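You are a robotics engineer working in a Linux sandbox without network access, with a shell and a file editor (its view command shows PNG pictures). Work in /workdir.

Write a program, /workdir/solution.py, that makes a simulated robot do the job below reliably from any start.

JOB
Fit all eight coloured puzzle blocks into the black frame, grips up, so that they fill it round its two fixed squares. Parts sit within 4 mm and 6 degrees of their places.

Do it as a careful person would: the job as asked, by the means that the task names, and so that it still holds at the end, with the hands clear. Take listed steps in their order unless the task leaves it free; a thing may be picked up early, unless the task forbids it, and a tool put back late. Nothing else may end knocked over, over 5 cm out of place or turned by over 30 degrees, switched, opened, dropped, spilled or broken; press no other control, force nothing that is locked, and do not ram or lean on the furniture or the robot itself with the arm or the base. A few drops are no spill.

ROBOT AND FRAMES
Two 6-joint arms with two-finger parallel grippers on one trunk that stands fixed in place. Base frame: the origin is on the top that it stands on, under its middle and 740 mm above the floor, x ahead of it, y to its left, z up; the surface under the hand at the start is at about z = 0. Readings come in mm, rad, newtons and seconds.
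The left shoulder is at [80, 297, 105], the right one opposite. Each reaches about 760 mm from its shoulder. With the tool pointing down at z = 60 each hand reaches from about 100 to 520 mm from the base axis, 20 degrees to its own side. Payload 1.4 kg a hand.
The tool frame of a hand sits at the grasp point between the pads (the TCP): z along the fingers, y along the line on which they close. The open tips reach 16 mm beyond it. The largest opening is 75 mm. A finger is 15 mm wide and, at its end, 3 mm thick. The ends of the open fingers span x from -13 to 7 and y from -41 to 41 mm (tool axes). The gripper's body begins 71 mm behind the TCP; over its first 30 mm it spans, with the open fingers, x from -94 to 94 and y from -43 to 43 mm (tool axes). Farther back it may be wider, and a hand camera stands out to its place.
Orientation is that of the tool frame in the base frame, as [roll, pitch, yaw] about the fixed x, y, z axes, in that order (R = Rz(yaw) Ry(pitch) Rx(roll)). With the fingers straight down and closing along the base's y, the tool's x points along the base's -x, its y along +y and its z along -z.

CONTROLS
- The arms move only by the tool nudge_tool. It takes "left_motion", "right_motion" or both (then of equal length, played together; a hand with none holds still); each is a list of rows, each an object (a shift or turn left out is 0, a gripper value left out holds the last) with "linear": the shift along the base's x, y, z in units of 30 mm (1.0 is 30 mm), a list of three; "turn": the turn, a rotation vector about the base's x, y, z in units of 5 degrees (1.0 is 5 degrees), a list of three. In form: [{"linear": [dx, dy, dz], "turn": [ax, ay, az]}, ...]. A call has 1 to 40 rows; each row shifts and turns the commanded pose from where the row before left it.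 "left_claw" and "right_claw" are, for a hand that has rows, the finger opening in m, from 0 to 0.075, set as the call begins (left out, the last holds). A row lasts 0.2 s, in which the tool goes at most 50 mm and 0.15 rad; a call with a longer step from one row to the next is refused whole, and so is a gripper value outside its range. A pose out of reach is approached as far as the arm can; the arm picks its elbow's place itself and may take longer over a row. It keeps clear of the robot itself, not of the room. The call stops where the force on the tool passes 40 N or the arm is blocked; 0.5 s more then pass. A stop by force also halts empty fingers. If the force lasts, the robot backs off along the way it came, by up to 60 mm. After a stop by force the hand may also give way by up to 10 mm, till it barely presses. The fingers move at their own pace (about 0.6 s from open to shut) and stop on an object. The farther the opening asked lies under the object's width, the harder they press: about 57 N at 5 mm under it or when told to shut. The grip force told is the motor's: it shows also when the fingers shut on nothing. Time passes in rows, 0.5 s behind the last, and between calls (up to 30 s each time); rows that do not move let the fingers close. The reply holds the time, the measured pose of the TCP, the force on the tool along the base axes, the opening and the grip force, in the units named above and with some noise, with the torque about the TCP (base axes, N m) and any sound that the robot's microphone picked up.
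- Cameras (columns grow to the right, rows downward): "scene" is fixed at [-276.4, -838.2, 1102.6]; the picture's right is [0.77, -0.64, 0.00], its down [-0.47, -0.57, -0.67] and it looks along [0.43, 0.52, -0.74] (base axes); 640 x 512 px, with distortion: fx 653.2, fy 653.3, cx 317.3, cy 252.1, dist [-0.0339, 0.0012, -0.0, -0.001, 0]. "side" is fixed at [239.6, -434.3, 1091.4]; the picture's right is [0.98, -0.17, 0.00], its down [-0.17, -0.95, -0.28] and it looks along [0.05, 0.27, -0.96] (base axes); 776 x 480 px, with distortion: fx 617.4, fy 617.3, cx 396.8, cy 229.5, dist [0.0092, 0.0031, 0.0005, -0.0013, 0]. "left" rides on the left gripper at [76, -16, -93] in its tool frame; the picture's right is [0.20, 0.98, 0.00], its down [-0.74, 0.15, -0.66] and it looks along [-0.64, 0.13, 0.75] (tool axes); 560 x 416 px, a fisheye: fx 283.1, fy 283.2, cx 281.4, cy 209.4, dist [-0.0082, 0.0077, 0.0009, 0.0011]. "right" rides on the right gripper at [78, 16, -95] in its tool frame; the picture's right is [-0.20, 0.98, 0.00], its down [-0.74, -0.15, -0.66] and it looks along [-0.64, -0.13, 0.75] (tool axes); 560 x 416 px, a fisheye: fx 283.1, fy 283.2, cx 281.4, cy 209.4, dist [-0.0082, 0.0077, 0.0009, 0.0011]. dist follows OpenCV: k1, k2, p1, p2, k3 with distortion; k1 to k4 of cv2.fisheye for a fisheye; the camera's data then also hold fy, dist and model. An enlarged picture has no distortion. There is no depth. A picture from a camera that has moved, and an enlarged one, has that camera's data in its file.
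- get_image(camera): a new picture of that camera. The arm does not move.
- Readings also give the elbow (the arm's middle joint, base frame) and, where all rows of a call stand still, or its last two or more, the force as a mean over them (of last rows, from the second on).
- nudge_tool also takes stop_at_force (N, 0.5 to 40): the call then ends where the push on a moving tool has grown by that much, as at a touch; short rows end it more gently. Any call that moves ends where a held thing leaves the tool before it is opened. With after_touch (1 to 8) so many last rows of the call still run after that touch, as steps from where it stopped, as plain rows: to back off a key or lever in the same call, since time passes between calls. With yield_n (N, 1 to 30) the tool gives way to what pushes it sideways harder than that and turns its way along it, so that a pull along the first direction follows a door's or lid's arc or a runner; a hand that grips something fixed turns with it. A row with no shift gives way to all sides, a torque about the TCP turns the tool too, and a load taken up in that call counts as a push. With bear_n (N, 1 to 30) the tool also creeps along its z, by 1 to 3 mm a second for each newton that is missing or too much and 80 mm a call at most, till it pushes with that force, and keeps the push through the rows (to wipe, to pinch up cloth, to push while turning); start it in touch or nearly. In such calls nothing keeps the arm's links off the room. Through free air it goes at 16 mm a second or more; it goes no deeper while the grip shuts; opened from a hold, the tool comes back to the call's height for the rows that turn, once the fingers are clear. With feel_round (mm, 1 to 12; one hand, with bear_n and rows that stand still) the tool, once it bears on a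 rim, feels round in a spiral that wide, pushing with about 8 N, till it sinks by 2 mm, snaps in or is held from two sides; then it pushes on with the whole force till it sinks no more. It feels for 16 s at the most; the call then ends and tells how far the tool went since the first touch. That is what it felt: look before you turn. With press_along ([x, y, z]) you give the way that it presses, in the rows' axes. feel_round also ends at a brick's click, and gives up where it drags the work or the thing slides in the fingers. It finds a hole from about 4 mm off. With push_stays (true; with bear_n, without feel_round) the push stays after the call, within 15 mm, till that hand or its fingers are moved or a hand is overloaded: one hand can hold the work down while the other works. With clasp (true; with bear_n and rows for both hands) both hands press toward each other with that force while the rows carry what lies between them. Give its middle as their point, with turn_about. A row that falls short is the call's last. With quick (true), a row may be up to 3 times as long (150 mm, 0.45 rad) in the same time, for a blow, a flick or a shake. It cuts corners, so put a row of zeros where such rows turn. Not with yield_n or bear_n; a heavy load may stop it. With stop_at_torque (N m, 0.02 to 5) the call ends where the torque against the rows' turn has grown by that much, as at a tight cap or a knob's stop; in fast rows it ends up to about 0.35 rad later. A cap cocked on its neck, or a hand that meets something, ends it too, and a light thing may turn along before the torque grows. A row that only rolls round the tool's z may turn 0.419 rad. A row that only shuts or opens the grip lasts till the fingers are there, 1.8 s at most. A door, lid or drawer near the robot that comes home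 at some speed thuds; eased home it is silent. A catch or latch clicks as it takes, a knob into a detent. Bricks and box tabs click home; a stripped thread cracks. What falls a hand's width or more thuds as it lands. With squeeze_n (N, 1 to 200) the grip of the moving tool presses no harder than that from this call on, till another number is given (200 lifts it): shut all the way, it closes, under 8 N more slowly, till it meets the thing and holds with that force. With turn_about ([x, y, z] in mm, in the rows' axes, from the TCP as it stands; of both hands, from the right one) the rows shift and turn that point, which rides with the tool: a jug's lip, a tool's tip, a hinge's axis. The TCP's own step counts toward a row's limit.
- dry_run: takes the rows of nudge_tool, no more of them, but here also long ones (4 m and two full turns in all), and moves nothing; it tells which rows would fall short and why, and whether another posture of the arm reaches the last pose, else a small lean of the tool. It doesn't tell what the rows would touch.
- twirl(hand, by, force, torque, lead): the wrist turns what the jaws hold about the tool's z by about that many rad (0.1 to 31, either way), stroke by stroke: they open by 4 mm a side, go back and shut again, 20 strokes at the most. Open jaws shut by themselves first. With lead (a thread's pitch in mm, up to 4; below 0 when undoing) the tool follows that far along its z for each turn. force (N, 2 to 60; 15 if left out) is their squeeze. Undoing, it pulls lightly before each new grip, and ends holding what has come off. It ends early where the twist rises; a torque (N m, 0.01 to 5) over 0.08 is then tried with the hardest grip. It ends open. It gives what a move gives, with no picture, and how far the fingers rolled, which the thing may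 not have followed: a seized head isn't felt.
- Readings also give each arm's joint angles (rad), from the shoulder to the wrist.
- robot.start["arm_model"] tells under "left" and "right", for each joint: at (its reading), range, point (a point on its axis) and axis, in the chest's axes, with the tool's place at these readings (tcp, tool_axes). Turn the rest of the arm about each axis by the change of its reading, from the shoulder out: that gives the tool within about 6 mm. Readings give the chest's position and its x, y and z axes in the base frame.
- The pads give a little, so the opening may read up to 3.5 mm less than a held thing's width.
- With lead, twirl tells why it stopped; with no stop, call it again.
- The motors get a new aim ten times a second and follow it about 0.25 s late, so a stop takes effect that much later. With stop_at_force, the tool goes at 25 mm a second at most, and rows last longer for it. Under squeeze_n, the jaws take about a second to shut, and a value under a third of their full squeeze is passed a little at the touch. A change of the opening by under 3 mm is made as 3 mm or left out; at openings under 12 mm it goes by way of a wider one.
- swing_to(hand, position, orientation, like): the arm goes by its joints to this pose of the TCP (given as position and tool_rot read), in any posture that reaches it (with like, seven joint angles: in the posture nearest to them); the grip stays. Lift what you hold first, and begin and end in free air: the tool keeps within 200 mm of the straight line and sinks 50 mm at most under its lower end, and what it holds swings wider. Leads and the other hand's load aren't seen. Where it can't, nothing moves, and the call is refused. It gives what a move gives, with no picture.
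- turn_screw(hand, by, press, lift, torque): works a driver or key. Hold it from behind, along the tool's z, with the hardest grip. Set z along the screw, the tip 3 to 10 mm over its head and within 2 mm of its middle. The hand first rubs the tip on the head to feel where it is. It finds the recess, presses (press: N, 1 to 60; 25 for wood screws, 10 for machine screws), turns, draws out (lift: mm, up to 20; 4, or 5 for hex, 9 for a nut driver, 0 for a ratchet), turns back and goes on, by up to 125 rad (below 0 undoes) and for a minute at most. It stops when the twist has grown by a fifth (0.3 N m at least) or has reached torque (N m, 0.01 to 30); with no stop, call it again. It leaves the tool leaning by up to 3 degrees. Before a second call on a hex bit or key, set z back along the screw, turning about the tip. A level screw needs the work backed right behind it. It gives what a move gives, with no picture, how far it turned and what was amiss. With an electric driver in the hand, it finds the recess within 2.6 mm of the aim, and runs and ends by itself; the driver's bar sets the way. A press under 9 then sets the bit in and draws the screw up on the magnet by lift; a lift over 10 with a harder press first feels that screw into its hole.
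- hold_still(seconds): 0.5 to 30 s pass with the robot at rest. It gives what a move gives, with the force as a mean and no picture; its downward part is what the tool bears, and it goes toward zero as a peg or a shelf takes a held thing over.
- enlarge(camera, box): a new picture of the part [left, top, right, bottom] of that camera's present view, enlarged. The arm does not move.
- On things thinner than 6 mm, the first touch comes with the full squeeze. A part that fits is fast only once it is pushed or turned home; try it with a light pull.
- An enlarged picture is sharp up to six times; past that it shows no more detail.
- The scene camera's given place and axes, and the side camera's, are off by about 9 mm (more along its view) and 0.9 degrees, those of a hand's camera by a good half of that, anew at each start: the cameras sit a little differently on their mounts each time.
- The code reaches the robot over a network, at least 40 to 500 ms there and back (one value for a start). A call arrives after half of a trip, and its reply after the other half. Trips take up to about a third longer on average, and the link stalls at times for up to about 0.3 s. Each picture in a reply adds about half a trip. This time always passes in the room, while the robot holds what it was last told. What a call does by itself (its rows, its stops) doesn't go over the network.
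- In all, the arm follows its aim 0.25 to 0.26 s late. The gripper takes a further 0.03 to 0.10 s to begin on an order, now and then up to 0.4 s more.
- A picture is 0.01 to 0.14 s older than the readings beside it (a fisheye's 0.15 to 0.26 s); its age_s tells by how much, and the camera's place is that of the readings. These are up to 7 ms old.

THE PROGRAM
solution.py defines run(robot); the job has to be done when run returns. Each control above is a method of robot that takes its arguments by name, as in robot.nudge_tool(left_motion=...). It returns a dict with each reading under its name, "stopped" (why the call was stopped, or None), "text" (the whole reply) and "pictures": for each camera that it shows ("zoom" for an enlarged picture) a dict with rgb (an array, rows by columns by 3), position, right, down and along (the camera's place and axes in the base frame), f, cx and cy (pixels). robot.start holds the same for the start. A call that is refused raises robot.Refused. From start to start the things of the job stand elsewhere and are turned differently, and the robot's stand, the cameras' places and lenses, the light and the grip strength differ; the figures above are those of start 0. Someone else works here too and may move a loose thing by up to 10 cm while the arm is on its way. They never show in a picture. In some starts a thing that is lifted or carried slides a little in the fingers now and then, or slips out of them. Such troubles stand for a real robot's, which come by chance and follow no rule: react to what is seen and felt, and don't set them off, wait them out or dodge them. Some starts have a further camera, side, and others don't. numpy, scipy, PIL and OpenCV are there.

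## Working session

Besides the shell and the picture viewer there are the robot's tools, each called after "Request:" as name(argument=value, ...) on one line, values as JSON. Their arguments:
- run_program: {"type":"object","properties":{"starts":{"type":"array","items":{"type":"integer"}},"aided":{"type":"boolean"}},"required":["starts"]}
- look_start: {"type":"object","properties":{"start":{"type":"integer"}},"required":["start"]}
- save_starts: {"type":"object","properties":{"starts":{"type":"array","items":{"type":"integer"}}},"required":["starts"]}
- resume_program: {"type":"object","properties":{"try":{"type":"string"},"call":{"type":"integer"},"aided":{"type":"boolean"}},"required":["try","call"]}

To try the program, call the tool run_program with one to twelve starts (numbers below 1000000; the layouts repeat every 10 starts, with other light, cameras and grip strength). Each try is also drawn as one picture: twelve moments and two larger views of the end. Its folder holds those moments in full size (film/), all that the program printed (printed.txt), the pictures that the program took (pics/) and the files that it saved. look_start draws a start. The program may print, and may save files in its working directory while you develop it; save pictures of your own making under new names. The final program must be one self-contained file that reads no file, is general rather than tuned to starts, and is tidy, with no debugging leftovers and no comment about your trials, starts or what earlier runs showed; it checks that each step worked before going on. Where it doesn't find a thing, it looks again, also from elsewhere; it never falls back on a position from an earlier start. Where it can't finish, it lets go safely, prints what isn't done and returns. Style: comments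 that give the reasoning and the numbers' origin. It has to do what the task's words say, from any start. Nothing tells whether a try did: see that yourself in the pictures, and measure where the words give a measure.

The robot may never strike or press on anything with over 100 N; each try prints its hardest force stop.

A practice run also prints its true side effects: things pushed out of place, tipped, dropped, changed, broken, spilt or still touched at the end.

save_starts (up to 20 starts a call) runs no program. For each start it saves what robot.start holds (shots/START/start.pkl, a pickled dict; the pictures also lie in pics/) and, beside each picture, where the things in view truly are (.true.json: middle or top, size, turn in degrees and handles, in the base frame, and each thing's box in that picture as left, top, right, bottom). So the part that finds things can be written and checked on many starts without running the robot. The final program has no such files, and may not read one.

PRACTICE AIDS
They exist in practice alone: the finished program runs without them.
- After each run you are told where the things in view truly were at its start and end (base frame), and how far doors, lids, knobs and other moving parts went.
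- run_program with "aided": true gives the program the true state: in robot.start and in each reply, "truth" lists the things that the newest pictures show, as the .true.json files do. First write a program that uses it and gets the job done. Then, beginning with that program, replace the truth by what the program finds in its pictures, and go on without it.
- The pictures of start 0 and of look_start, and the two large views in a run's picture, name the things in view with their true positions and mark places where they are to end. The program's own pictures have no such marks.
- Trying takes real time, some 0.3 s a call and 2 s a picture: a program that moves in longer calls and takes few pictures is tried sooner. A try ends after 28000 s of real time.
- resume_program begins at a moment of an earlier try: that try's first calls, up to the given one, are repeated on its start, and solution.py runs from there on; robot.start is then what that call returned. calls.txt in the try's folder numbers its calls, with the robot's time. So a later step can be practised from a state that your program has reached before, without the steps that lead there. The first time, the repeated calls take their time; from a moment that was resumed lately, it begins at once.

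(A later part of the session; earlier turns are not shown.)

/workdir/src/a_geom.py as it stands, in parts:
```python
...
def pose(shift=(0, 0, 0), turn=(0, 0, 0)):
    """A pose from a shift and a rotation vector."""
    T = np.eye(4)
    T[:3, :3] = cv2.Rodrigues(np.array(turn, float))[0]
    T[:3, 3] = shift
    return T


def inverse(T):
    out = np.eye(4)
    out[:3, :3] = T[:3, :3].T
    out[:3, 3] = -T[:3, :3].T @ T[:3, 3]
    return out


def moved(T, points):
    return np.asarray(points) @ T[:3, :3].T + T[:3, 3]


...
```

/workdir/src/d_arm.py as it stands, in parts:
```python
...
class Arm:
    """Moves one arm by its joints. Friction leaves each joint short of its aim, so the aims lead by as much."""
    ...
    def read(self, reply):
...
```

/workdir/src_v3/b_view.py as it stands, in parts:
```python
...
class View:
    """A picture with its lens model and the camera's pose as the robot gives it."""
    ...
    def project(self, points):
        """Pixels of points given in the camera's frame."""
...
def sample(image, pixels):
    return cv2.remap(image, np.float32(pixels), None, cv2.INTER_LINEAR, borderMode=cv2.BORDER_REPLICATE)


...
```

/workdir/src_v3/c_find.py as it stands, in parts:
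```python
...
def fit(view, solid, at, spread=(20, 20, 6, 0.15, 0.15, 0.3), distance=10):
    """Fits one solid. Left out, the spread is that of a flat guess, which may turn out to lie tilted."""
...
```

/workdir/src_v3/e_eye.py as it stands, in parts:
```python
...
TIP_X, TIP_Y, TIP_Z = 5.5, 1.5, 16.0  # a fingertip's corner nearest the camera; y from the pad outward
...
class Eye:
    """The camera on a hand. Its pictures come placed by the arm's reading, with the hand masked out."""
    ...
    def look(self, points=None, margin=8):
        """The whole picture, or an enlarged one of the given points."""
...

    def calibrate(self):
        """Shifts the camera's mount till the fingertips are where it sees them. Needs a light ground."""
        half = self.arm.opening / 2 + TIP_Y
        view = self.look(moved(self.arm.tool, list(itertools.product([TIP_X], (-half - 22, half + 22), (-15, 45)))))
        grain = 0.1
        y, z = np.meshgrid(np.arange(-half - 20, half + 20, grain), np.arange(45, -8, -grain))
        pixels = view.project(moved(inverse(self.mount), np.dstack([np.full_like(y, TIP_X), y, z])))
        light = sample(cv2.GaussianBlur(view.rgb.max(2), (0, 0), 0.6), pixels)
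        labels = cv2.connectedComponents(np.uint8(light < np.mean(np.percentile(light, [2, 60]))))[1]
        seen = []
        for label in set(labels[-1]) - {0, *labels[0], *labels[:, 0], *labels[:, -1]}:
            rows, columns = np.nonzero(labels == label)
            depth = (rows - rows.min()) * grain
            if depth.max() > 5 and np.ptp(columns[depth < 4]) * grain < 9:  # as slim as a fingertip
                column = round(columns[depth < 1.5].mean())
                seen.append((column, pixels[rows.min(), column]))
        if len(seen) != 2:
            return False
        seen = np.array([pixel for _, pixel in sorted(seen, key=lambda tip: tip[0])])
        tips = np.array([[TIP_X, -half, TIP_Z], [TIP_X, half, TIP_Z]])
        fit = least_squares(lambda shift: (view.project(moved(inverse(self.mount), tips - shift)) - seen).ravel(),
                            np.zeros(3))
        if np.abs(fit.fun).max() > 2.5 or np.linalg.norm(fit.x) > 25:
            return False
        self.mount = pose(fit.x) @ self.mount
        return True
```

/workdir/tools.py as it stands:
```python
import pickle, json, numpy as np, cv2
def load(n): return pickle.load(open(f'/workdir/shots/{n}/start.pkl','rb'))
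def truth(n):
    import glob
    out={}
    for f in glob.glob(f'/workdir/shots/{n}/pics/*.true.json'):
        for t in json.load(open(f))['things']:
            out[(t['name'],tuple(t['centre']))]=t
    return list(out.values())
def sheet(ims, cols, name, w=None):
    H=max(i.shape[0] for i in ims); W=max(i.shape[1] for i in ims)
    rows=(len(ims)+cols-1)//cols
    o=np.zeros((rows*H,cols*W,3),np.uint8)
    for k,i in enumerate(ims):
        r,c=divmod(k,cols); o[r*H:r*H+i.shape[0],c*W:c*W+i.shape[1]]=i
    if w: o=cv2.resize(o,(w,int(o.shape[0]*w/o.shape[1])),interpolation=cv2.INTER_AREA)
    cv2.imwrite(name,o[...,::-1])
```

```bash
cd /workdir && grep -n "Setback\|SOUND\|REFUSED\|TEXT" runs/016_start{10,2,3,5,6,18,9}/printed.txt | cut -c1-170; python - <<'EOF'
import pickle,glob
from tools import *
for s in (2,10,3,5,6,18,9):
    L=pickle.load(open(f'runs/016_start{s}/log.pkl','rb')); R=[r for n,k,r in L if 'left_position' in r]
    print(s,load(s)['left_position'],load(s)['left_tool_rot'],R[0]['left_position'],R[-1]['left_position'],R[-1]['left_force'])
for s in range(20): print(s,load(s)['left_position'],load(s)['left_tool_rot'],load(s)['right_position'],load(s)['right_tool_rot'])
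EOF
ls runs/016_start28/pics | head -8; ls runs/016_start2/film
```

```text
runs/016_start3/printed.txt:442:Setback with the red block: stopped in row 11 (right hand): the held thing left the tool; the commanded pose is now the measured one
runs/016_start5/printed.txt:110:Setback with the red block: it is no longer where it was
runs/016_start5/printed.txt:357:Setback with the white block: it is no longer where it was
runs/016_start5/printed.txt:369:Setback with the white block: it is no longer where it was
runs/016_start5/printed.txt:381:Setback with the white block: it is no longer where it was
runs/016_start5/printed.txt:482:Setback with the white block: it is no longer where it was
runs/016_start5/printed.txt:494:Setback with the white block: it is no longer where it was
runs/016_start5/printed.txt:506:Setback with the white block: it is no longer where it was
runs/016_start5/printed.txt:518:Setback with the white block: it is no longer where it was
runs/016_start5/printed.txt:530:Setback with the white block: it is no longer where it was
runs/016_start5/printed.txt:542:Setback with the white block: it is no longer where it was
runs/016_start18/printed.txt:268:Setback with the red block: it is no longer where it was
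runs/016_start9/printed.txt:359:Setback with the white block: it is not as it should be in the fingers
runs/016_start9/printed.txt:390:Setback with the white block: it is no longer where it was
runs/016_start9/printed.txt:656:Setback with the blue block: not seen in its place: red
runs/016_start9/printed.txt:675:Setback with the red block: not seen in its place: purple, red
2 [299.7, 241.8, 114.3] [-3.128, -0.007, 3.134] [299.8, 241.9, 114.3] [299.8, 241.7, 114.4] [-0.8, -0.1, 0.6]
10 [301.5, 242.7, 177.9] [-2.998, 0.485, -3.112] [301.6, 242.8, 177.9] [301.6, 242.6, 177.9] [-0.7, -0.5, 0.3]
3 [397.8, 294.1, 112.7] [-3.131, -0.009, -3.135] [397.9, 293.8, 112.7] [397.9, 294.2, 112.7] [-0.2, 0.6, 0.2]
5 [302.0, 243.1, 178.2] [-3.004, 0.487, -3.117] [302.0, 243.2, 178.2] [302.0, 243.2, 178.3] [-0.4, -0.3, -0.4]
6 [299.7, 242.7, 123.7] [-3.131, -0.009, 3.131] [299.8, 242.8, 123.7] [299.7, 242.7, 123.8] [0.4, 0.0, 0.5]
18 [302.5, 242.5, 178.5] [-3.0, 0.489, -3.116] [302.5, 242.6, 178.5] [302.6, 242.5, 178.4] [-0.2, 0.6, 0.2]
9 [298.9, 242.6, 125.2] [-3.129, -0.012, 3.133] [299.0, 242.7, 125.2] [298.8, 242.6, 125.2] [0.8, 0.6, 0.3]
0 [301.9, 242.6, 177.9] [-3.0, 0.485, -3.114] [397.6, -293.7, 124.1] [3.128, -0.014, 3.136]
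1 [299.1, 243.3, 128.0] [-3.131, -0.01, 3.133] [398.9, -294.6, 121.0] [3.131, -0.017, -3.129]
2 [299.7, 241.8, 114.3] [-3.128, -0.007, 3.134] [165.5, -535.8, 121.3] [3.137, -0.017, 3.126]
3 [397.8, 294.1, 112.7] [-3.131, -0.009, -3.135] [398.7, -293.6, 121.3] [3.126, -0.018, 3.133]
4 [299.2, 242.1, 119.6] [-3.128, -0.009, 3.137] [399.0, -294.6, 122.1] [3.129, -0.016, 3.133]
5 [302.0, 243.1, 178.2] [-3.004, 0.487, -3.117] [157.2, -538.1, 124.5] [3.135, -0.017, 3.126]
6 [299.7, 242.7, 123.7] [-3.131, -0.009, 3.131] [398.0, -293.8, 121.8] [3.126, -0.019, 3.135]
7 [300.0, 242.7, 134.9] [-3.133, -0.008, 3.133] [397.9, -294.1, 121.3] [3.126, -0.023, 3.131]
8 [302.3, 242.6, 178.5] [-3.001, 0.489, -3.115] [397.9, -293.1, 123.9] [3.126, -0.014, 3.136]
9 [298.9, 242.6, 125.2] [-3.129, -0.012, 3.133] [398.7, -293.5, 121.8] [3.128, -0.017, 3.133]
10 [301.5, 242.7, 177.9] [-2.998, 0.485, -3.112] [397.7, -293.4, 124.1] [3.128, -0.014, 3.136]
11 [299.3, 243.4, 127.9] [-3.131, -0.011, 3.132] [398.7, -294.6, 121.1] [3.131, -0.017, -3.129]
12 [299.7, 241.9, 114.6] [-3.127, -0.007, 3.135] [165.3, -535.5, 121.3] [3.137, -0.018, 3.126]
13 [397.7, 294.1, 112.4] [-3.131, -0.009, -3.135] [398.8, -293.6, 121.1] [3.126, -0.018, 3.133]
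14 [299.1, 242.2, 119.7] [-3.129, -0.007, 3.136] [399.1, -294.4, 122.0] [3.129, -0.016, 3.133]
15 [301.6, 243.1, 178.3] [-3.004, 0.487, -3.117] [156.9, -538.1, 124.7] [3.134, -0.017, 3.126]
16 [299.7, 242.7, 123.8] [-3.131, -0.009, 3.131] [397.9, -293.6, 122.0] [3.126, -0.019, 3.135]
17 [299.9, 242.9, 135.0] [-3.133, -0.009, 3.133] [397.8, -294.1, 121.1] [3.128, -0.023, 3.131]
18 [302.5, 242.5, 178.5] [-3.0, 0.489, -3.116] [398.0, -293.2, 124.0] [3.126, -0.014, 3.136]
19 [298.7, 242.4, 125.4] [-3.129, -0.012, 3.133] [398.6, -293.6, 121.9] [3.128, -0.017, 3.133]
000_left.json
000_left.png
000_right.json
000_right.png
000_scene.json
000_scene.png
000_side.json
000_side.png
00_0s.png
01_44s.png
02_84s.png
03_113s.png
04_164s.png
05_230s.png
06_322s.png
07_447s.png
08_620s.png
09_728s.png
10_853s.png
11_996s.png
```

View /workdir/runs/016_start2/film.png

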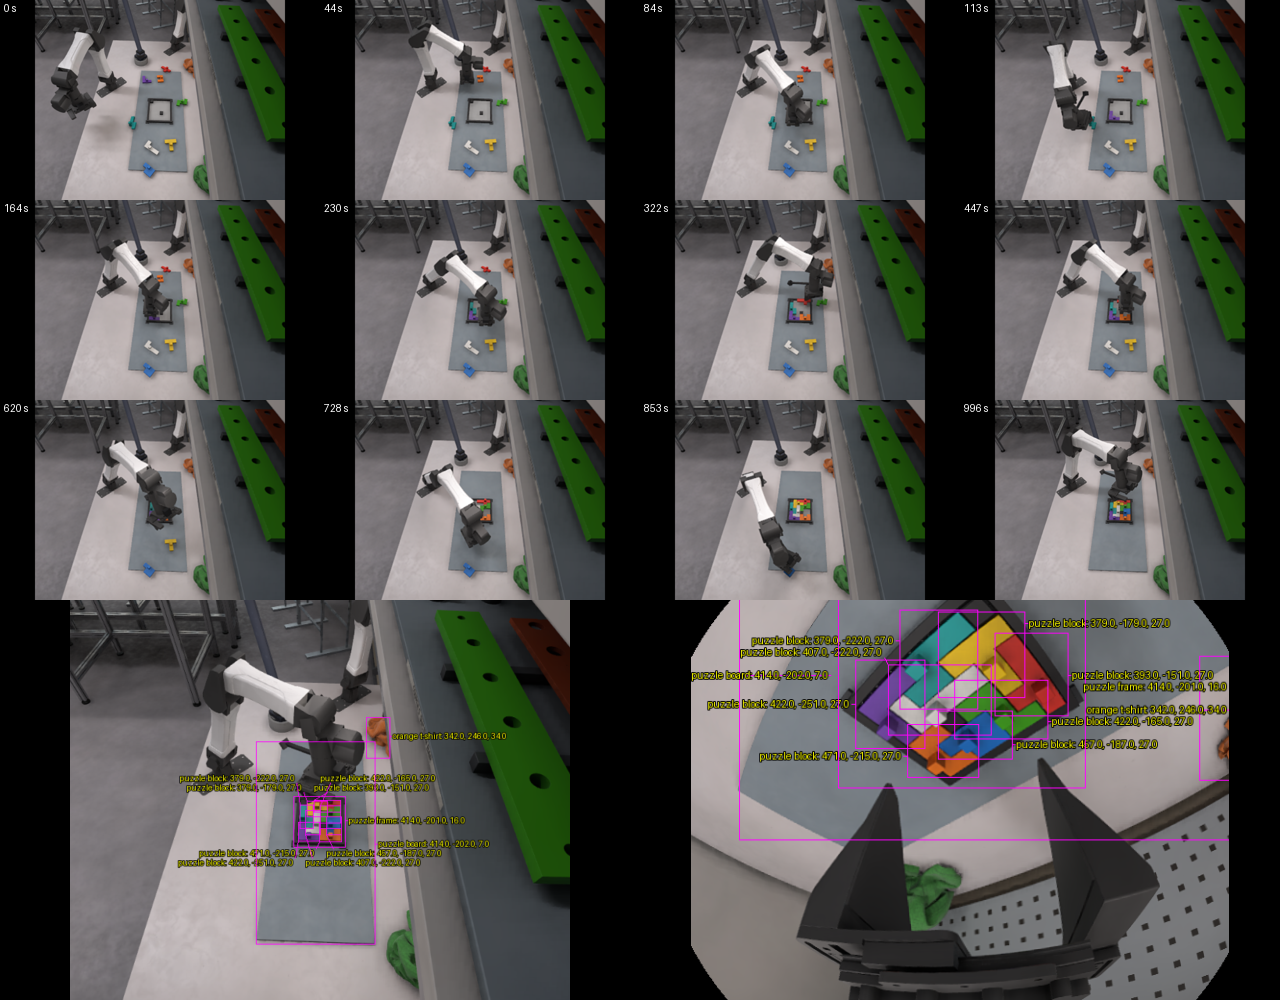

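```bash
cd /workdir && ls runs/016_start28/pics | sed -n 9,16p; python - <<'EOF'
from tools import *
import glob
fs=sorted(glob.glob('runs/016_start28/pics/*zoom*.png'))[:6]
sheet([cv2.imread(f)[...,::-1] for f in fs],3,'view/s.png',1500)
ims=[cv2.imread(f'runs/016_start5/ov/{n:03d}.jpg')[...,::-1] for n in (132,133,134,139)]
sheet(ims,2,'view/s2.png')
EOF
```

```text
003_zoom.json
003_zoom.png
007_zoom.json
007_zoom.png
011_zoom.json
011_zoom.png
015_zoom.json
015_zoom.png
```

View /workdir/view/s.png

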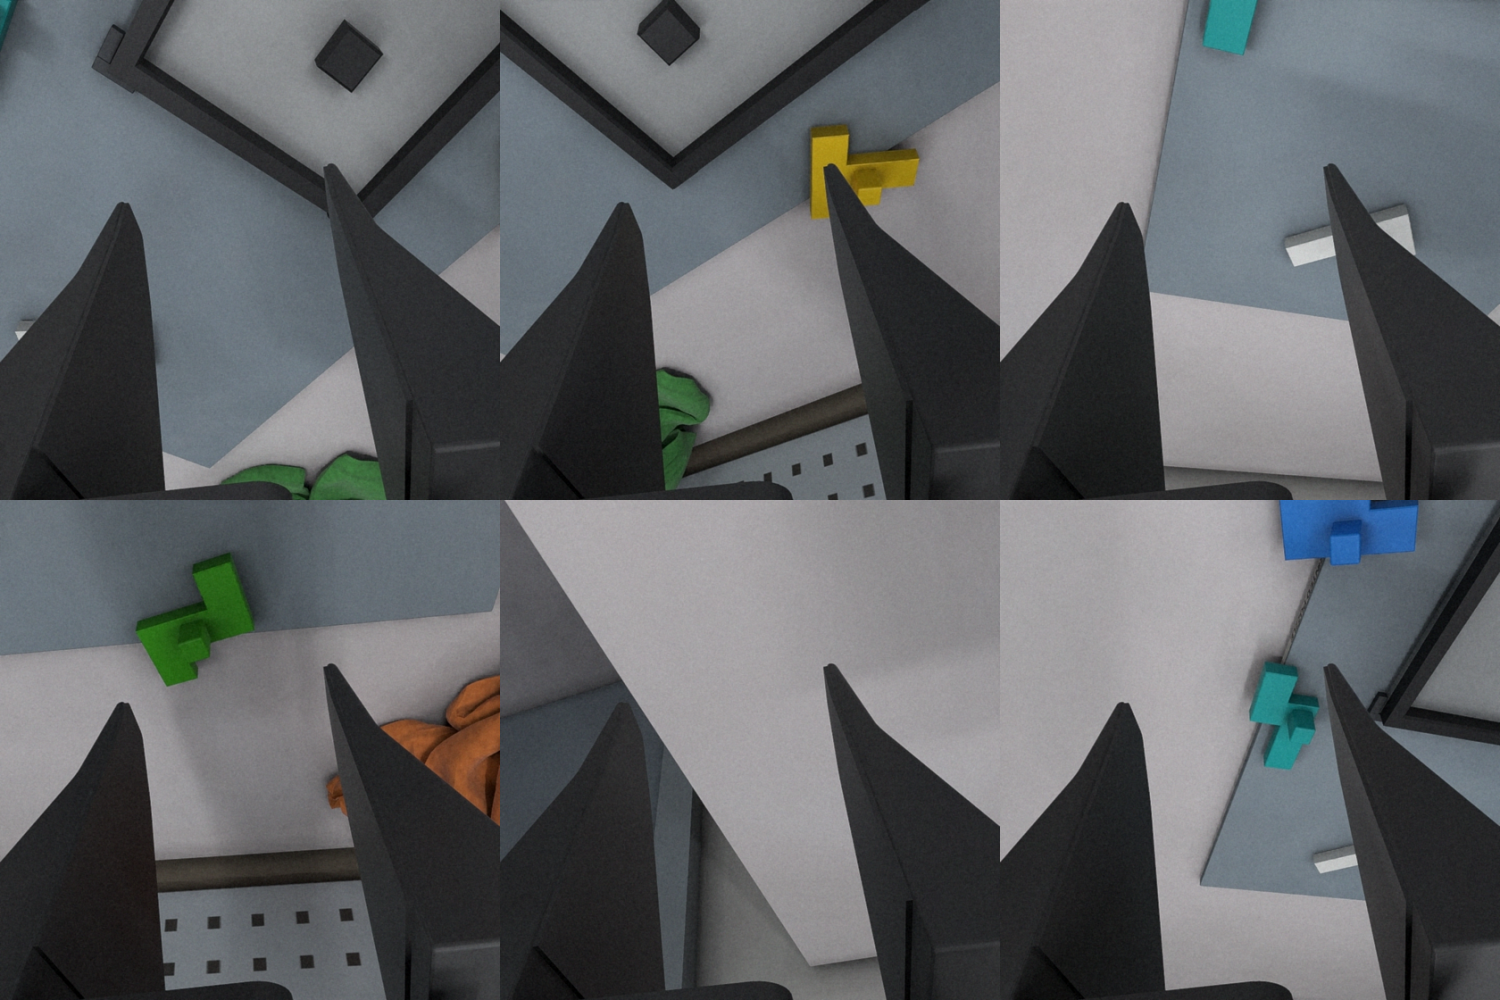

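View /workdir/view/s2.png

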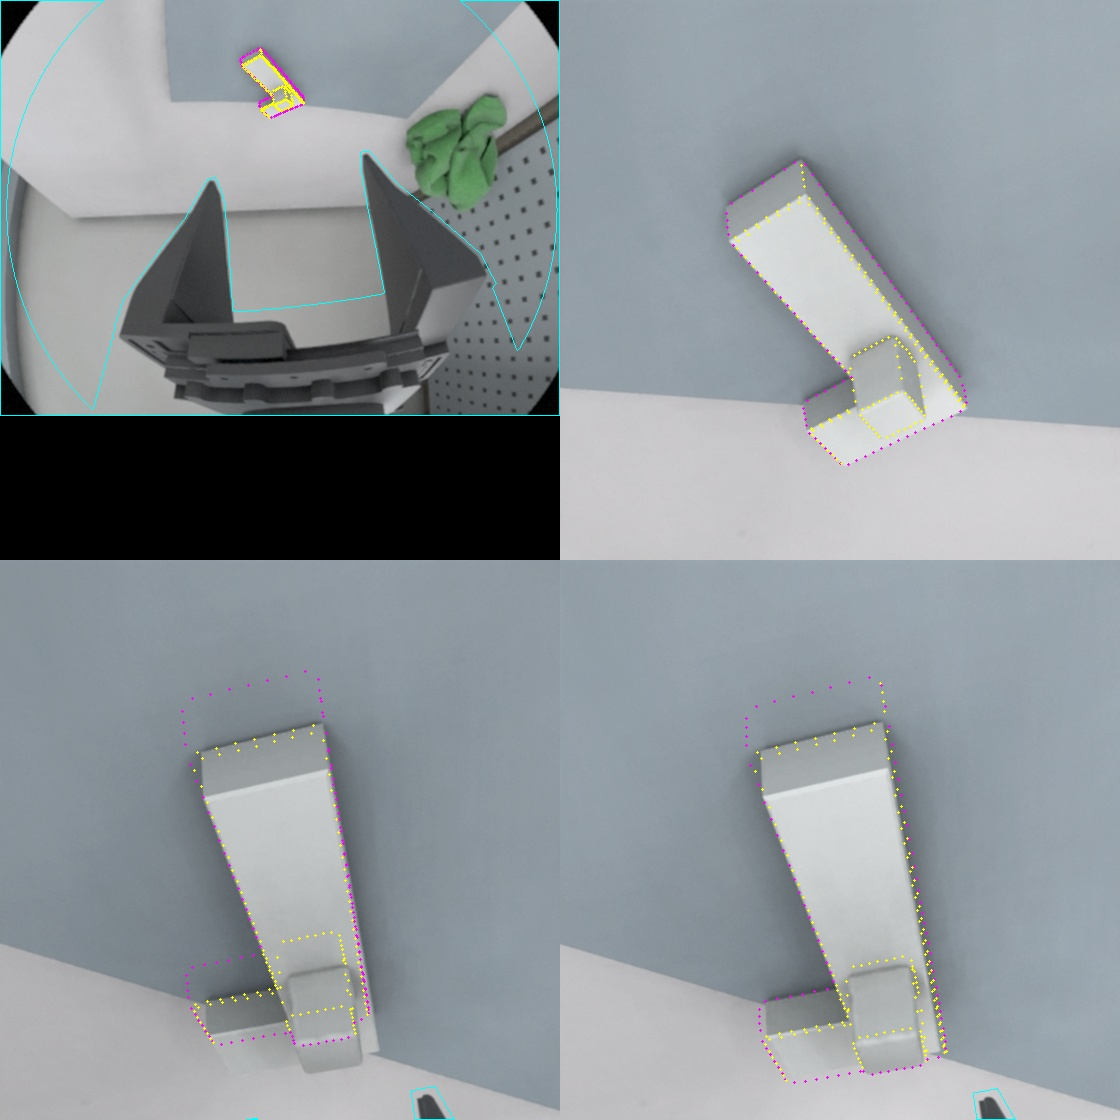

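```bash
cd /workdir && cat runs/016_start28/pics/007_zoom.json | head -c 700; echo; cat > t26.py <<'EOF'
from dev import *
import sys
def pic(f):
    d=json.load(open(f[:-4]+'.json')); d=d.get('camera',d) if isinstance(d.get('camera'),dict) else d
    d['rgb']=cv2.imread(f)[...,::-1]; return d
src=open('src/e_eye.py').read().replace("        if len(seen) != 2:","        print('tips',len(seen),end=' ')\n        if len(seen) != 2:").replace("        if np.abs(fit.fun)","        print(fit.x,fit.fun,end=' ')\n        if np.abs(fit.fun)")
exec(src)
for d in sorted(glob.glob('runs/01[346]_start*')):
    L=pickle.load(open(d+'/log.pkl','rb')); fs=sorted(glob.glob(d+'/pics/*zoom.png'))[:(6 if '28' in d else 1)]
    for f in fs:
        n=int(f.split('/')[-1][:3])
        st=dict(load(0)); st['pictures']={'right':pic(d+'/pics/000_right.png')}
        class R:
            start=st
            def enlarge(**k): return {'pictures':{'zoom':pic(f)}}
        arm=Arm(R,'right'); arm.read([r for _,_,r in L[:n] if 'right_position' in r][-1]); eye=Eye(R,arm)
        eye.mount=inverse(arm.tool)@View(pic(f)).pose if False else eye.mount
        p=pic(f); 
        # mount from the start's own reading
        s0=int(d.split('start')[1])%10; a0=Arm(type('r',(),{'start':load(s0)}),'right'); eye.mount=inverse(a0.tool)@eye.lens.pose
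        print(d,n,arm.opening,end=' '); print(eye.calibrate())
EOF
python t26.py
```

```text
{"position": [281.2, -225.3, 241.2], "right": [-0.058, 0.9975, 0.0408], "down": [0.6131, 0.0034, 0.7901], "along": [0.7879, 0.0708, -0.6118], "f": 577.3, "cx": 271.7, "cy": 320.1, "age_s": 0.197}
runs/013_start1 3 50.0 tips 1 False
runs/013_start4 3 49.9 tips 2 [ 1.284 -0.281 -1.349] [ 0.042  0.244 -0.04  -0.232] True
runs/014_start0 3 49.9 tips 1 False
runs/014_start14 3 49.9 tips 1 False
runs/014_start7 3 50.0 tips 2 [ 616.754  393.873 -861.792] [  2.011  12.018  -2.    -11.949] False
runs/014_start8 3 49.9 tips 1 False
runs/016_start10 3 49.9 tips 1 False
runs/016_start18 3 49.9 tips 1 False
runs/016_start2 3 49.9 tips 2 [ 0.282 -1.773  2.108] [ 0.218  1.255 -0.207 -1.19 ] True
runs/016_start28 3 50.0 tips 0 False
runs/016_start28 7 50.0 tips 0 False
runs/016_start28 11 50.0 tips 0 False
runs/016_start28 15 50.0 tips 0 False
runs/016_start28 19 50.0 tips 0 False
runs/016_start28 23 50.0 tips 1 False
runs/016_start3 3 50.0 tips 2 [ 8.663  6.232 -5.267] [ 0.111  0.652 -0.106 -0.62 ] True
runs/016_start5 3 49.9 tips 2 [-0.545 -3.893 -5.023] [-0.  0.  0.  0.] True
runs/016_start6 3 50.0 tips 1 False
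runs/016_start9 3 50.0 tips 1 False
```

```bash
cd /workdir && cat > t26.py <<'EOF'
from dev import *
import sys
def pic(f):
    d=json.load(open(f[:-4]+'.json')); d['rgb']=cv2.imread(f)[...,::-1]; return d
IM=[]
src=open('src/e_eye.py').read().replace("        if len(seen) != 2:","        print('tips',len(seen),end=' '); IM.append(np.dstack([np.uint8(light)]*3))\n        if len(seen) != 2:").replace("        if np.abs(fit.fun)","        print(fit.x,fit.fun,end=' ')\n        if np.abs(fit.fun)")
exec(src)
for d in sorted(glob.glob('runs/01[346]_start*')):
    L=pickle.load(open(d+'/log.pkl','rb'))
    ns=[i+1 for i,(n,k,r) in enumerate(L) if n=='enlarge' and L[i-1][1].get('right_claw')==0.05][:6]
    for n in ns:
        f=d+f'/pics/{n:03d}_zoom.png'
        s0=int(d.split('start')[1])%10
        st=dict(load(s0)); st['pictures']={'right':pic(d+'/pics/000_right.png')}
        class R:
            start=st
            def enlarge(**k): return {'pictures':{'zoom':pic(f)}}
        arm=Arm(R,'right'); eye=Eye(R,arm); arm.read([r for _,_,r in L[:n] if 'right_position' in r][-1])
        print(d,n,end=' '); print(eye.calibrate())
sheet(IM[-24:],6,'view/s.png',1500)
EOF
python t26.py
```

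```text
runs/013_start1 3 tips 1 False
runs/013_start1 6 Traceback (most recent call last):
  File "/workdir/t26.py", line 19, in <module>
    print(d,n,end=' '); print(eye.calibrate())
                              ~~~~~~~~~~~~~^^
  File "<string>", line 51, in calibrate
  File "<string>", line 31, in look
  File "/workdir/t26.py", line 17, in enlarge
    def enlarge(**k): return {'pictures':{'zoom':pic(f)}}
                                                 ~~~^^^
  File "/workdir/t26.py", line 4, in pic
    d=json.load(open(f[:-4]+'.json')); d['rgb']=cv2.imread(f)[...,::-1]; return d
                ~~~~^^^^^^^^^^^^^^^^
FileNotFoundError: [Errno 2] No such file or directory: 'runs/013_start1/pics/006_zoom.json'
```

View /workdir/view/s.png

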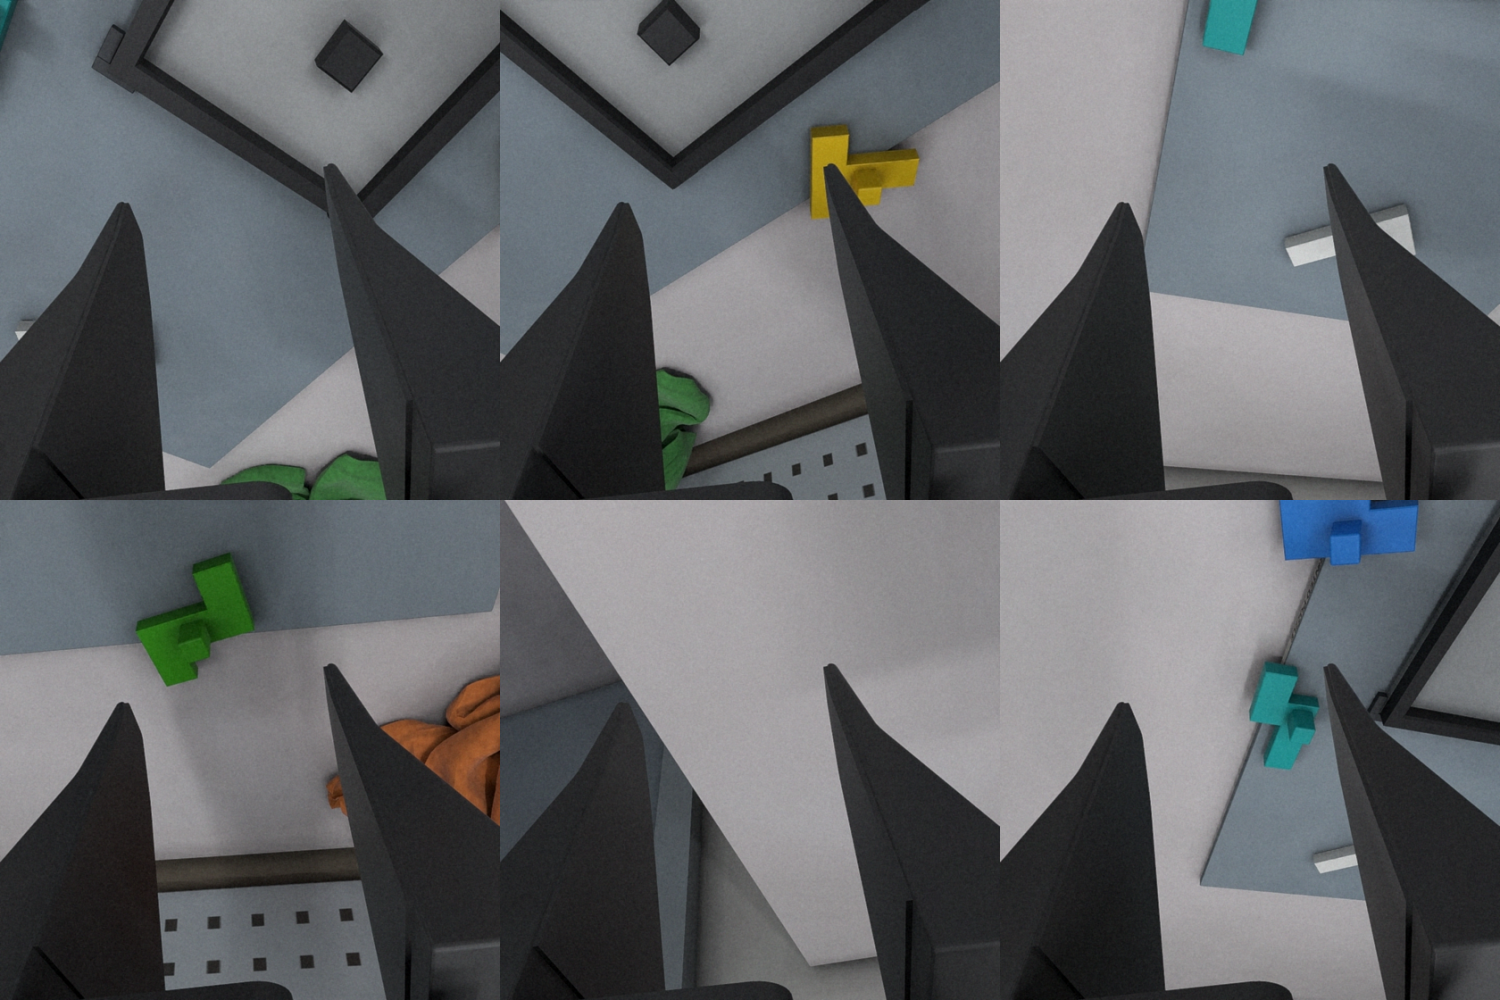

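```bash
cd /workdir && sed -i "s|    ns=\[i+1 for.*|    E=[i+1 for i,(n,k,r) in enumerate(L) if n=='enlarge']; Z=sorted(glob.glob(d+'/pics/*zoom.png'),key=lambda f:int(f.split('/')[-1].split('_')[0])); ns=[n for n in E if L[n-2][1].get('right_claw')==0.05][:6]|; s|        f=d+f'/pics.*|        f=Z[E.index(n)]|" t26.py && python t26.py
```

```text
runs/013_start1 3 tips 1 False
runs/013_start1 6 tips 1 False
runs/013_start1 9 tips 2 [-5.478  0.713 -0.12 ] [ 0.119  0.655 -0.113 -0.62 ] True
runs/013_start4 3 tips 2 [ 1.284 -0.281 -1.349] [ 0.042  0.244 -0.04  -0.232] True
runs/014_start0 3 tips 1 False
runs/014_start0 6 tips 1 False
runs/014_start0 9 tips 2 [-1.006  1.037 -1.721] [-0.081 -0.464  0.077  0.44 ] True
runs/014_start14 3 tips 1 False
runs/014_start14 6 tips 2 [-6.397 -1.09   6.939] [-0.042 -0.235  0.039  0.222] True
runs/014_start7 3 tips 2 [ 616.754  393.873 -861.792] [  2.011  12.018  -2.    -11.949] False
runs/014_start7 6 tips 2 [-1.243  3.718  5.835] [-0.043 -0.253  0.041  0.239] True
runs/014_start8 3 tips 1 False
runs/014_start8 6 tips 2 [ 5.354 -2.678 -4.772] [ 0.064  0.379 -0.061 -0.36 ] True
runs/016_start10 3 tips 1 False
runs/016_start10 6 tips 1 False
runs/016_start10 9 tips 2 [1.245 0.762 2.803] [-0.195 -1.15   0.185  1.09 ] True
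runs/016_start18 3 tips 1 False
runs/016_start18 6 tips 2 [-1.163 -2.37   1.039] [-0.144 -0.837  0.137  0.792] True
runs/016_start2 3 tips 2 [ 0.282 -1.773  2.108] [ 0.218  1.255 -0.207 -1.19 ] True
runs/016_start28 3 tips 0 False
runs/016_start28 6 tips 0 False
runs/016_start28 9 tips 0 False
runs/016_start28 12 tips 0 False
runs/016_start28 15 tips 0 False
runs/016_start28 18 tips 1 False
runs/016_start3 3 tips 2 [ 8.663  6.232 -5.267] [ 0.111  0.652 -0.106 -0.62 ] True
runs/016_start5 3 tips 2 [-0.545 -3.893 -5.023] [-0.  0.  0.  0.] True
runs/016_start6 3 tips 1 False
runs/016_start6 6 tips 2 [ 1.17   4.188 -6.698] [ 0.221  1.25  -0.21  -1.188] True
runs/016_start9 3 tips 1 False
runs/016_start9 6 tips 2 [-2.403 -3.89   2.801] [-0.042 -0.24   0.039  0.227] True
```

View /workdir/view/s.png

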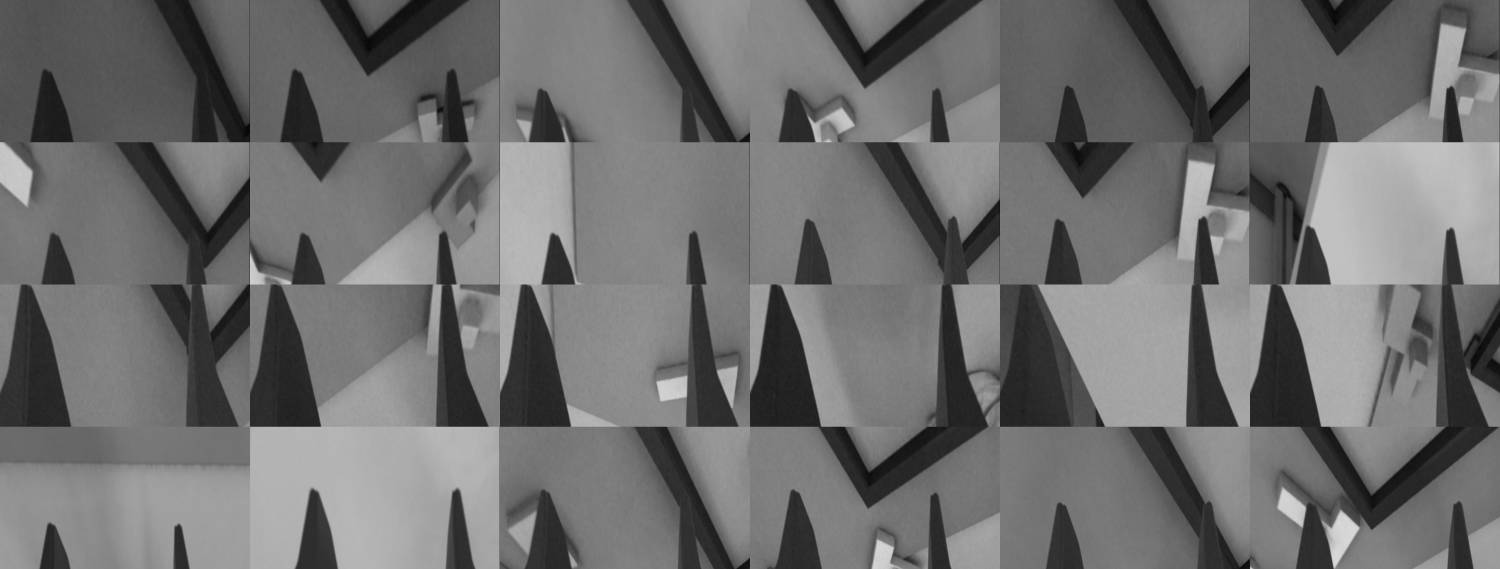

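```bash
cd /workdir && python - <<'EOF'
def sub(f,a,b):
    s=open(f).read(); assert s.count(a)==1,(f,a,s.count(a)); open(f,'w').write(s.replace(a,b))
e='src/e_eye.py'
s=open(e).read(); i=s.index('    def calibrate')
s=s[:i]+'''    def fingertips(self, view, top):
        """The pixels of slim dark tips, in a band of the fingers' front plane that ends at z = top."""
        grain, half = 0.1, self.arm.opening / 2 + 35
        y, z = np.meshgrid(np.arange(-half, half, grain), np.arange(top, top - 40, -grain))
        pixels = view.project(moved(inverse(self.mount), np.dstack([np.full_like(y, TIP_X), y, z])))
        light = sample(cv2.GaussianBlur(view.rgb.max(2), (0, 0), 0.6), pixels)
        labels = cv2.connectedComponents(np.uint8(light < np.mean(np.percentile(light, [1, 60]))))[1]
        seen = []
        for label in set(labels[-1]) - {0, *labels[0], *labels[:, 0], *labels[:, -1]}:
            rows, columns = np.nonzero(labels == label)
            depth = (rows - rows.min()) * grain
            if depth.max() > 12 and np.ptp(columns[depth < 4]) * grain < 9:
                column = round(columns[depth < 1.5].mean())
                seen.append((column, pixels[rows.min(), column]))
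        return np.array([pixel for _, pixel in sorted(seen, key=lambda tip: tip[0])])

    def calibrate(self):
        """Shifts the camera's mount till the fingertips are where it sees them. Needs a light ground.

        The mount is some 5 mm off along each axis; the slanted view doubles that along the fingers."""
        half = self.arm.opening / 2 + TIP_Y
        tips = np.array([[TIP_X, -half, TIP_Z], [TIP_X, half, TIP_Z]])
        view = self.look(moved(self.arm.tool, list(itertools.product([TIP_X], (-half - 25, half + 25), (-25, 70)))))
        for top in TIP_Z + 14 + np.array([0, 18, -18, 36, -36]):
            seen = self.fingertips(view, top)
            if len(seen) == 2:
                found = least_squares(lambda shift: (view.project(moved(inverse(self.mount), tips - shift)) - seen).ravel(),
                                      np.zeros(3))
                if np.abs(found.fun).max() < 2.5 and np.linalg.norm(found.x) < 35:
                    self.mount = pose(found.x) @ self.mount
                    return True
        return False
'''
open(e,'w').write(s)
EOF
python - <<'EOF'
s=open('/workdir/t26.py').read()
import re
s=re.sub(r"src=open.*\nexec\(src\)\n","",s).replace("print(eye.calibrate())","m=eye.mount; print(eye.calibrate(),(eye.mount-m)[:3,3])").replace("sheet(IM","#")
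open('/workdir/t26.py','w').write(s)
EOF
python t26.py
```

```text
runs/013_start1 3 False [0. 0. 0.]
runs/013_start1 6 False [0. 0. 0.]
runs/013_start1 9 True [-5.375  0.699 -0.248]
runs/013_start4 3 True [ 1.284 -0.281 -1.247]
runs/014_start0 3 False [0. 0. 0.]
runs/014_start0 6 False [0. 0. 0.]
runs/014_start0 9 True [-1.006  1.037 -1.721]
runs/014_start14 3 False [0. 0. 0.]
runs/014_start14 6 True [-6.397 -1.09   6.848]
runs/014_start7 3 False [0. 0. 0.]
runs/014_start7 6 True [-1.243  3.718  5.835]
runs/014_start8 3 False [0. 0. 0.]
runs/014_start8 6 True [ 5.339 -2.672 -4.807]
runs/016_start10 3 False [0. 0. 0.]
runs/016_start10 6 False [0. 0. 0.]
runs/016_start10 9 True [1.245 0.762 2.803]
runs/016_start18 3 False [0. 0. 0.]
runs/016_start18 6 True [-1.163 -2.37   1.039]
runs/016_start2 3 True [ 0.282 -1.773  2.108]
runs/016_start28 3 False [0. 0. 0.]
runs/016_start28 6 True [-13.318   1.378  -5.732]
runs/016_start28 9 True [-13.381   1.311  -5.669]
runs/016_start28 12 True [-13.259   1.374  -5.887]
runs/016_start28 15 False [0. 0. 0.]
runs/016_start28 18 True [-13.394   1.314  -5.69 ]
runs/016_start3 3 True [ 8.663  6.232 -5.379]
runs/016_start5 3 True [-0.545 -3.893 -5.023]
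runs/016_start6 3 False [0. 0. 0.]
runs/016_start6 6 True [ 1.17   4.188 -6.799]
runs/016_start9 3 False [0. 0. 0.]
runs/016_start9 6 True [-2.403 -3.89   2.705]
```

```bash
cd /workdir && sed -n '340,395p' runs/016_start9/printed.txt | grep -v inch | cut -c1-180;  echo ...; sed -n '640,700p' runs/016_start9/printed.txt | grep -v inch | cut -c1-250; echo; sed -n '104,112p' runs/016_start5/printed.txt | cut -c1-150; sed -n '263,270p' runs/016_start18/printed.txt | cut -c1-150
```

```text
gate [ 0.   14.97  0.    0.31  1.26  0.43] white [-0.48 -1.23 -0.04] z 13.72 tilt 1.16 target [-0.1  -0.52  0.09] 0.27 #277
entered white [ 0.07  0.13 -0.08] z 6.91 tilt 0.45 target [-0.1  -0.52  0.09] 0.27 #285
   [71] sight fra 0.99/369 tea 0.90/131 ora 0.88/42 red 0.83/164 pur 0.26/104 whi 0.45/95
   [72] close whi 0.48/189
Setback with the white block: it is not as it should be in the fingers
      go [ -0.61 -11.9    0.3   -5.7    3.65  -1.9 ] [ 1.31  1.84  3.93 -0.66  0.76  0.06] #295
      go [ -0.04 -10.26  -2.61  -1.67   0.67   1.63] [ 1.19  0.06  3.85 -0.04  0.83 -0.1 ] #297
   [73] inspect 0.59 fra 0.59/227
   [74] close fra 0.72/352
      go [  3.62 -12.37  -1.79   0.53   2.59  -3.81] [ 0.64 -0.42  3.91 -0.19  0.77  0.42] #300
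      go [  0.37 -13.49   0.08  -1.19   0.7   -3.21] [ 1.22  0.25  3.75 -0.08  0.83  0.19] #301
      go [-0.56 -8.24 -4.59  2.82 -0.45 -1.56] [ 0.79  0.23  3.4  -0.    0.57  0.05] #312
      go [-2.14 -9.23  2.84  1.39 -3.6   1.88] [-1.33 -0.03  2.1   0.21  0.28 -0.23] #313
   [75] inspect 0.49 whi 0.50/201
      go [  4.07 -16.44   7.47  -2.26  -2.27   3.05] [-0.2  -2.42  2.9  -0.32  0.57  0.06] #315
   [76] inspect 0.58 whi 0.62/157
   [77] close whi 0.40/198
      go [-1.14 -4.62  6.66  3.55  3.64  0.01] [-0.84  2.35  0.25 -0.38 -0.08 -0.03] #318
   [78] inspect 0.92 whi 0.94/175
   [79] close whi 0.93/160
BLOCK white [ 572.66 -379.8     9.85    0.     -0.01   -2.41] True 18.00 [-0.13  0.97  0.72  1.2   1.78  0.68] #320
      go [ -2.1  -17.8    8.75   2.85   5.65   1.14] [ 2.28  2.42  5.95 -0.08  0.48 -0.25] #321
   [80] close whi 0.86/190
take 35 [0.97 3.65 3.32 0.63 0.16 0.27] #322
      go [  0.36  -1.62 -13.01  -0.36   6.04  -1.99] [ 4.09 -1.22  3.3   0.27  0.87 -0.05] #324
   [81] close whi 0.39/201
Setback with the white block: it is no longer where it was
      go [ -0.7  -25.19   7.13 -16.68   0.43  -1.22] [ 6.71 -2.36  9.13  1.19  1.52 -0.37] #327
      go [  1.88 -11.23   2.76  -5.07  -5.76  -1.04] [ 0.7  -1.57  2.92  0.35  0.77  0.16] #330
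   [82] inspect 0.86 fra 0.86/239
   [83] close fra 0.91/366
      go [-3.66  3.76 -7.29  0.47 -4.62  2.69] [ 1.21  0.84 -0.12  0.19  0.17 -0.35] #333
...
   [132] sight fra 0.95/103 tea 1.00/20 ora 0.80/107 red 1.00/10 pur 0.27/49 whi 0.90/124 gre 0.82/122 yel 1.00/28 blu 0.77/79
floor blue [-0.22  0.16  0.09] z 0.09 tilt 0.64 target [-0.61 -0.23  0.21] 0.53 #537
      go [ 0.29 -4.54 -3.63 -3.71  2.16  2.04] [ 1.79  1.11  2.39 -0.41  0.55 -0.11] #539
   [133] sight fra 0.95/298 tea 0.66/41 ora 0.99/104 red 0.87/93 pur 0.19/86 whi 0.88/43 gre 0.98/91 yel 0.91/98 blu 1.00/47
seat blue 1.00 -0.02 0.22 | tea [-0.29 -0.83  0.16] ora [-0.47 -0.38 -0.02] red [-0.06 -0.72  0.06] pur [ 0.31 -1.82 -1.24] whi [-0.18 -0.72  0.14] gre [-0.81 -0.1   0.08] yel [-0.44 -0.77 -0.05] blu [-0.82  0.01  0.29] #540
      go [ 0.48 -6.15 -0.81 -5.56 -2.95  3.93] [ 1.62 -0.83  1.95  0.17  0.71 -0.2 ] #541
   [134] sight fra 0.93/364 tea 0.97/89 ora 0.98/50 red 0.49/87 pur 0.53/126 whi 0.96/89 gre 0.96/81 yel 0.91/56 blu 0.99/72
seat teal 0.97 -0.75 0.15 | tea [-0.6  -0.35  0.37] #542
seat orange 0.98 -0.23 0.08 | ora [-0.61 -0.74 -0.02] #542
seat red 0.49 -0.40 0.10 | red [-0.06 -0.72  0.06] #542
seat purple 0.53 1.35 0.16 | pur [-1.66 -0.2  -0.15] #542
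seat white 0.96 -0.12 0.11 | whi [-0.39 -0.8   0.1 ] #542
seat green 0.96 -0.28 0.17 | gre [-0.72 -0.35  0.25] #542
seat yellow 0.91 -0.23 0.05 | yel [-0.24 -0.8  -0.06] #542
seat blue 0.99 -0.64 0.03 | blu [-1.23 -0.47  0.33] #542
Setback with the blue block: not seen in its place: red
      go [ 0. -0.  0. -0.  0.  0.] [0. 0. 0. 0. 0. 0.] #544
      go [-6.06 -3.49  3.04  1.9  -4.02 -2.42] [-1.16  1.57  0.61  0.17 -0.08 -0.2 ] #546
   [135] inspect 0.75 fra 0.75/238
   [136] close fra 0.80/354
      go [ 3.52 -0.1  -1.95 -5.48 -1.29  1.8 ] [ 1.8  -1.53  0.19  0.11  0.43  0.09] #549
   [137] inspect 0.83 red 0.83/128
   [138] close red 0.72/197
   [139] sight fra 0.87/372 tea 0.84/68 ora 0.96/72 pur 0.37/49 whi 0.93/92 gre 0.84/140 yel 0.86/133 blu 0.89/71
      go [  0.22 -10.9   -3.21   3.58   0.57  -0.11] [ 0.1   0.02  4.45 -0.03  0.6   0.02] #553
   [140] sight fra 0.93/356 tea 0.96/85 ora 0.98/59 pur 0.50/101 whi 0.93/72 gre 0.96/83 yel 0.98/56 blu 0.97/72 red 0.35/75
seat teal 0.96 -0.44 0.09 | tea [-0.51 -0.32  0.39] #554
seat orange 0.98 -0.13 0.10 | ora [-0.54 -0.7  -0.15] #554
seat purple 0.50 -0.65 0.10 | pur [-1.66 -0.2  -0.15] #554
seat white 0.93 -0.20 0.15 | whi [-0.36 -0.88  0.12] #554
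seat green 0.96 -0.48 0.15 | gre [-0.76 -0.49  0.22] #554
seat yellow 0.98 -0.26 0.06 | yel [-0.25 -0.81 -0.04] #554
seat blue 0.97 -0.82 0.03 | blu [-1.32 -0.6   0.33] #554
seat red 0.35 -0.37 0.03 | red [-0.15 -1.03  0.11] #554
Setback with the red block: not seen in its place: purple, red
      go [-0.  0. -0.  0. -0.  0.] [0. 0. 0. 0. 0. 0.] #556
      go [-3.56 -6.67 -4.06  0.2   0.81  1.34] [ 1.05  1.32  3.06 -0.08  0.6  -0.28] #558
   [141] inspect 0.75 fra 0.75/240
   [142] close fra 0.80/349
      go [  1.55   5.69 -10.53  -0.69   0.37  -1.32] [ 2.66 -0.43  0.24 -0.01  0.32  0.16] #561
   [143] inspect 0.83 red 0.83/126
   [144] close red 0.73/197
   [145] sight fra 0.91/487 tea 0.84/68 ora 0.94/86 whi 0.94/93 gre 0.78/146 yel 0.83/132 blu 0.91/75
      go [-2.5  -0.41 -0.71 -5.41 -1.18  2.43] [ 1.48  0.59  0.04  0.04  0.37 -0.28] #565
   [146] inspect 0.00 
      go [ 2.79 -8.9  -1.8  -5.59 -4.12 -0.33] [ 2.73 -0.23  2.97 -0.44  0.83  0.29] #567
   [147] inspect 0.98 pur 0.98/162
   [148] close pur 0.96/195
BLOCK purple [ 293.43 -105.37    4.99   -0.02   -0.      0.77] True 0.00 [ 0.72  0.34  1.79  1.02  1.59 -0.06] #569
      go [  1.07 -10.05  -3.82   3.35   4.05   2.09] [ 0.64  0.37  3.78 -0.27  0.59 -0.07] #570
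   [149] close pur 0.92/205
take 35 [0.91 3.54 6.96 0.01 1.05 0.02] #571
      go [ 3.4   0.24  0.49 -3.22 -0.34 -0.58] [ 0.68 -1.03 -0.29  0.01  0.15  0.22] #573
   [150] close pur 0.92/198
take 7 [0.68 1.78 0.44 0.18 0.01 0.19] #574

BLOCK red [183.4  -33.08  10.38  -0.03   0.01  -0.4 ] True 0.00 [ 1.28  0.18  1.97  1.02  1.57 -1.46] #93
      go [-0.02 -5.45 -4.61  2.13 -2.54 -5.4 ] [ 0.52  1.1   2.5  -0.43  0.19  0.31] #94
   [28] close red 0.90/144
take 35 [1.12 6.5  1.28 0.67 0.37 0.38] #95
      go [-2.4  -5.13  4.   -5.72 -0.91 -0.88] [-0.52  0.39  0.41 -0.38  0.1  -0.08] #97
   [29] close red 0.01/126
Setback with the red block: it is no longer where it was
      go [ 2.39 -4.66 -9.02  2.73  1.07  2.44] [ 0.73  1.62  3.57 -0.63 -0.   -0.  ] #100
      go [-4.05 -6.23 -1.35  0.04  1.97  2.23] [ 0.38  1.46  2.07 -0.15  0.43 -0.35] #102
   [55] inspect 0.92 red 0.92/185
   [56] close red 0.90/246
BLOCK red [156.58  61.27  11.96   0.25  -0.62  -2.51] True 18.00 [1.51 0.73 1.23 1.37 2.15 0.92] #217
      go [ 3.87 -4.09  2.06 -0.02 10.88 -0.04] [ 0.81  0.89  1.29 -0.21  0.65  0.12] #218
   [57] close red 0.22/171
Setback with the red block: it is no longer where it was
      go [  2.81 -11.94   3.39 -10.43   8.24  -3.58] [ 2.92  0.09  2.99  0.51  0.97 -0.27] #221
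      go [-3.8  -1.69 -6.41  7.6  -4.65  5.38] [-0.17  0.17  2.16  0.23  0.03 -0.52] #223
```

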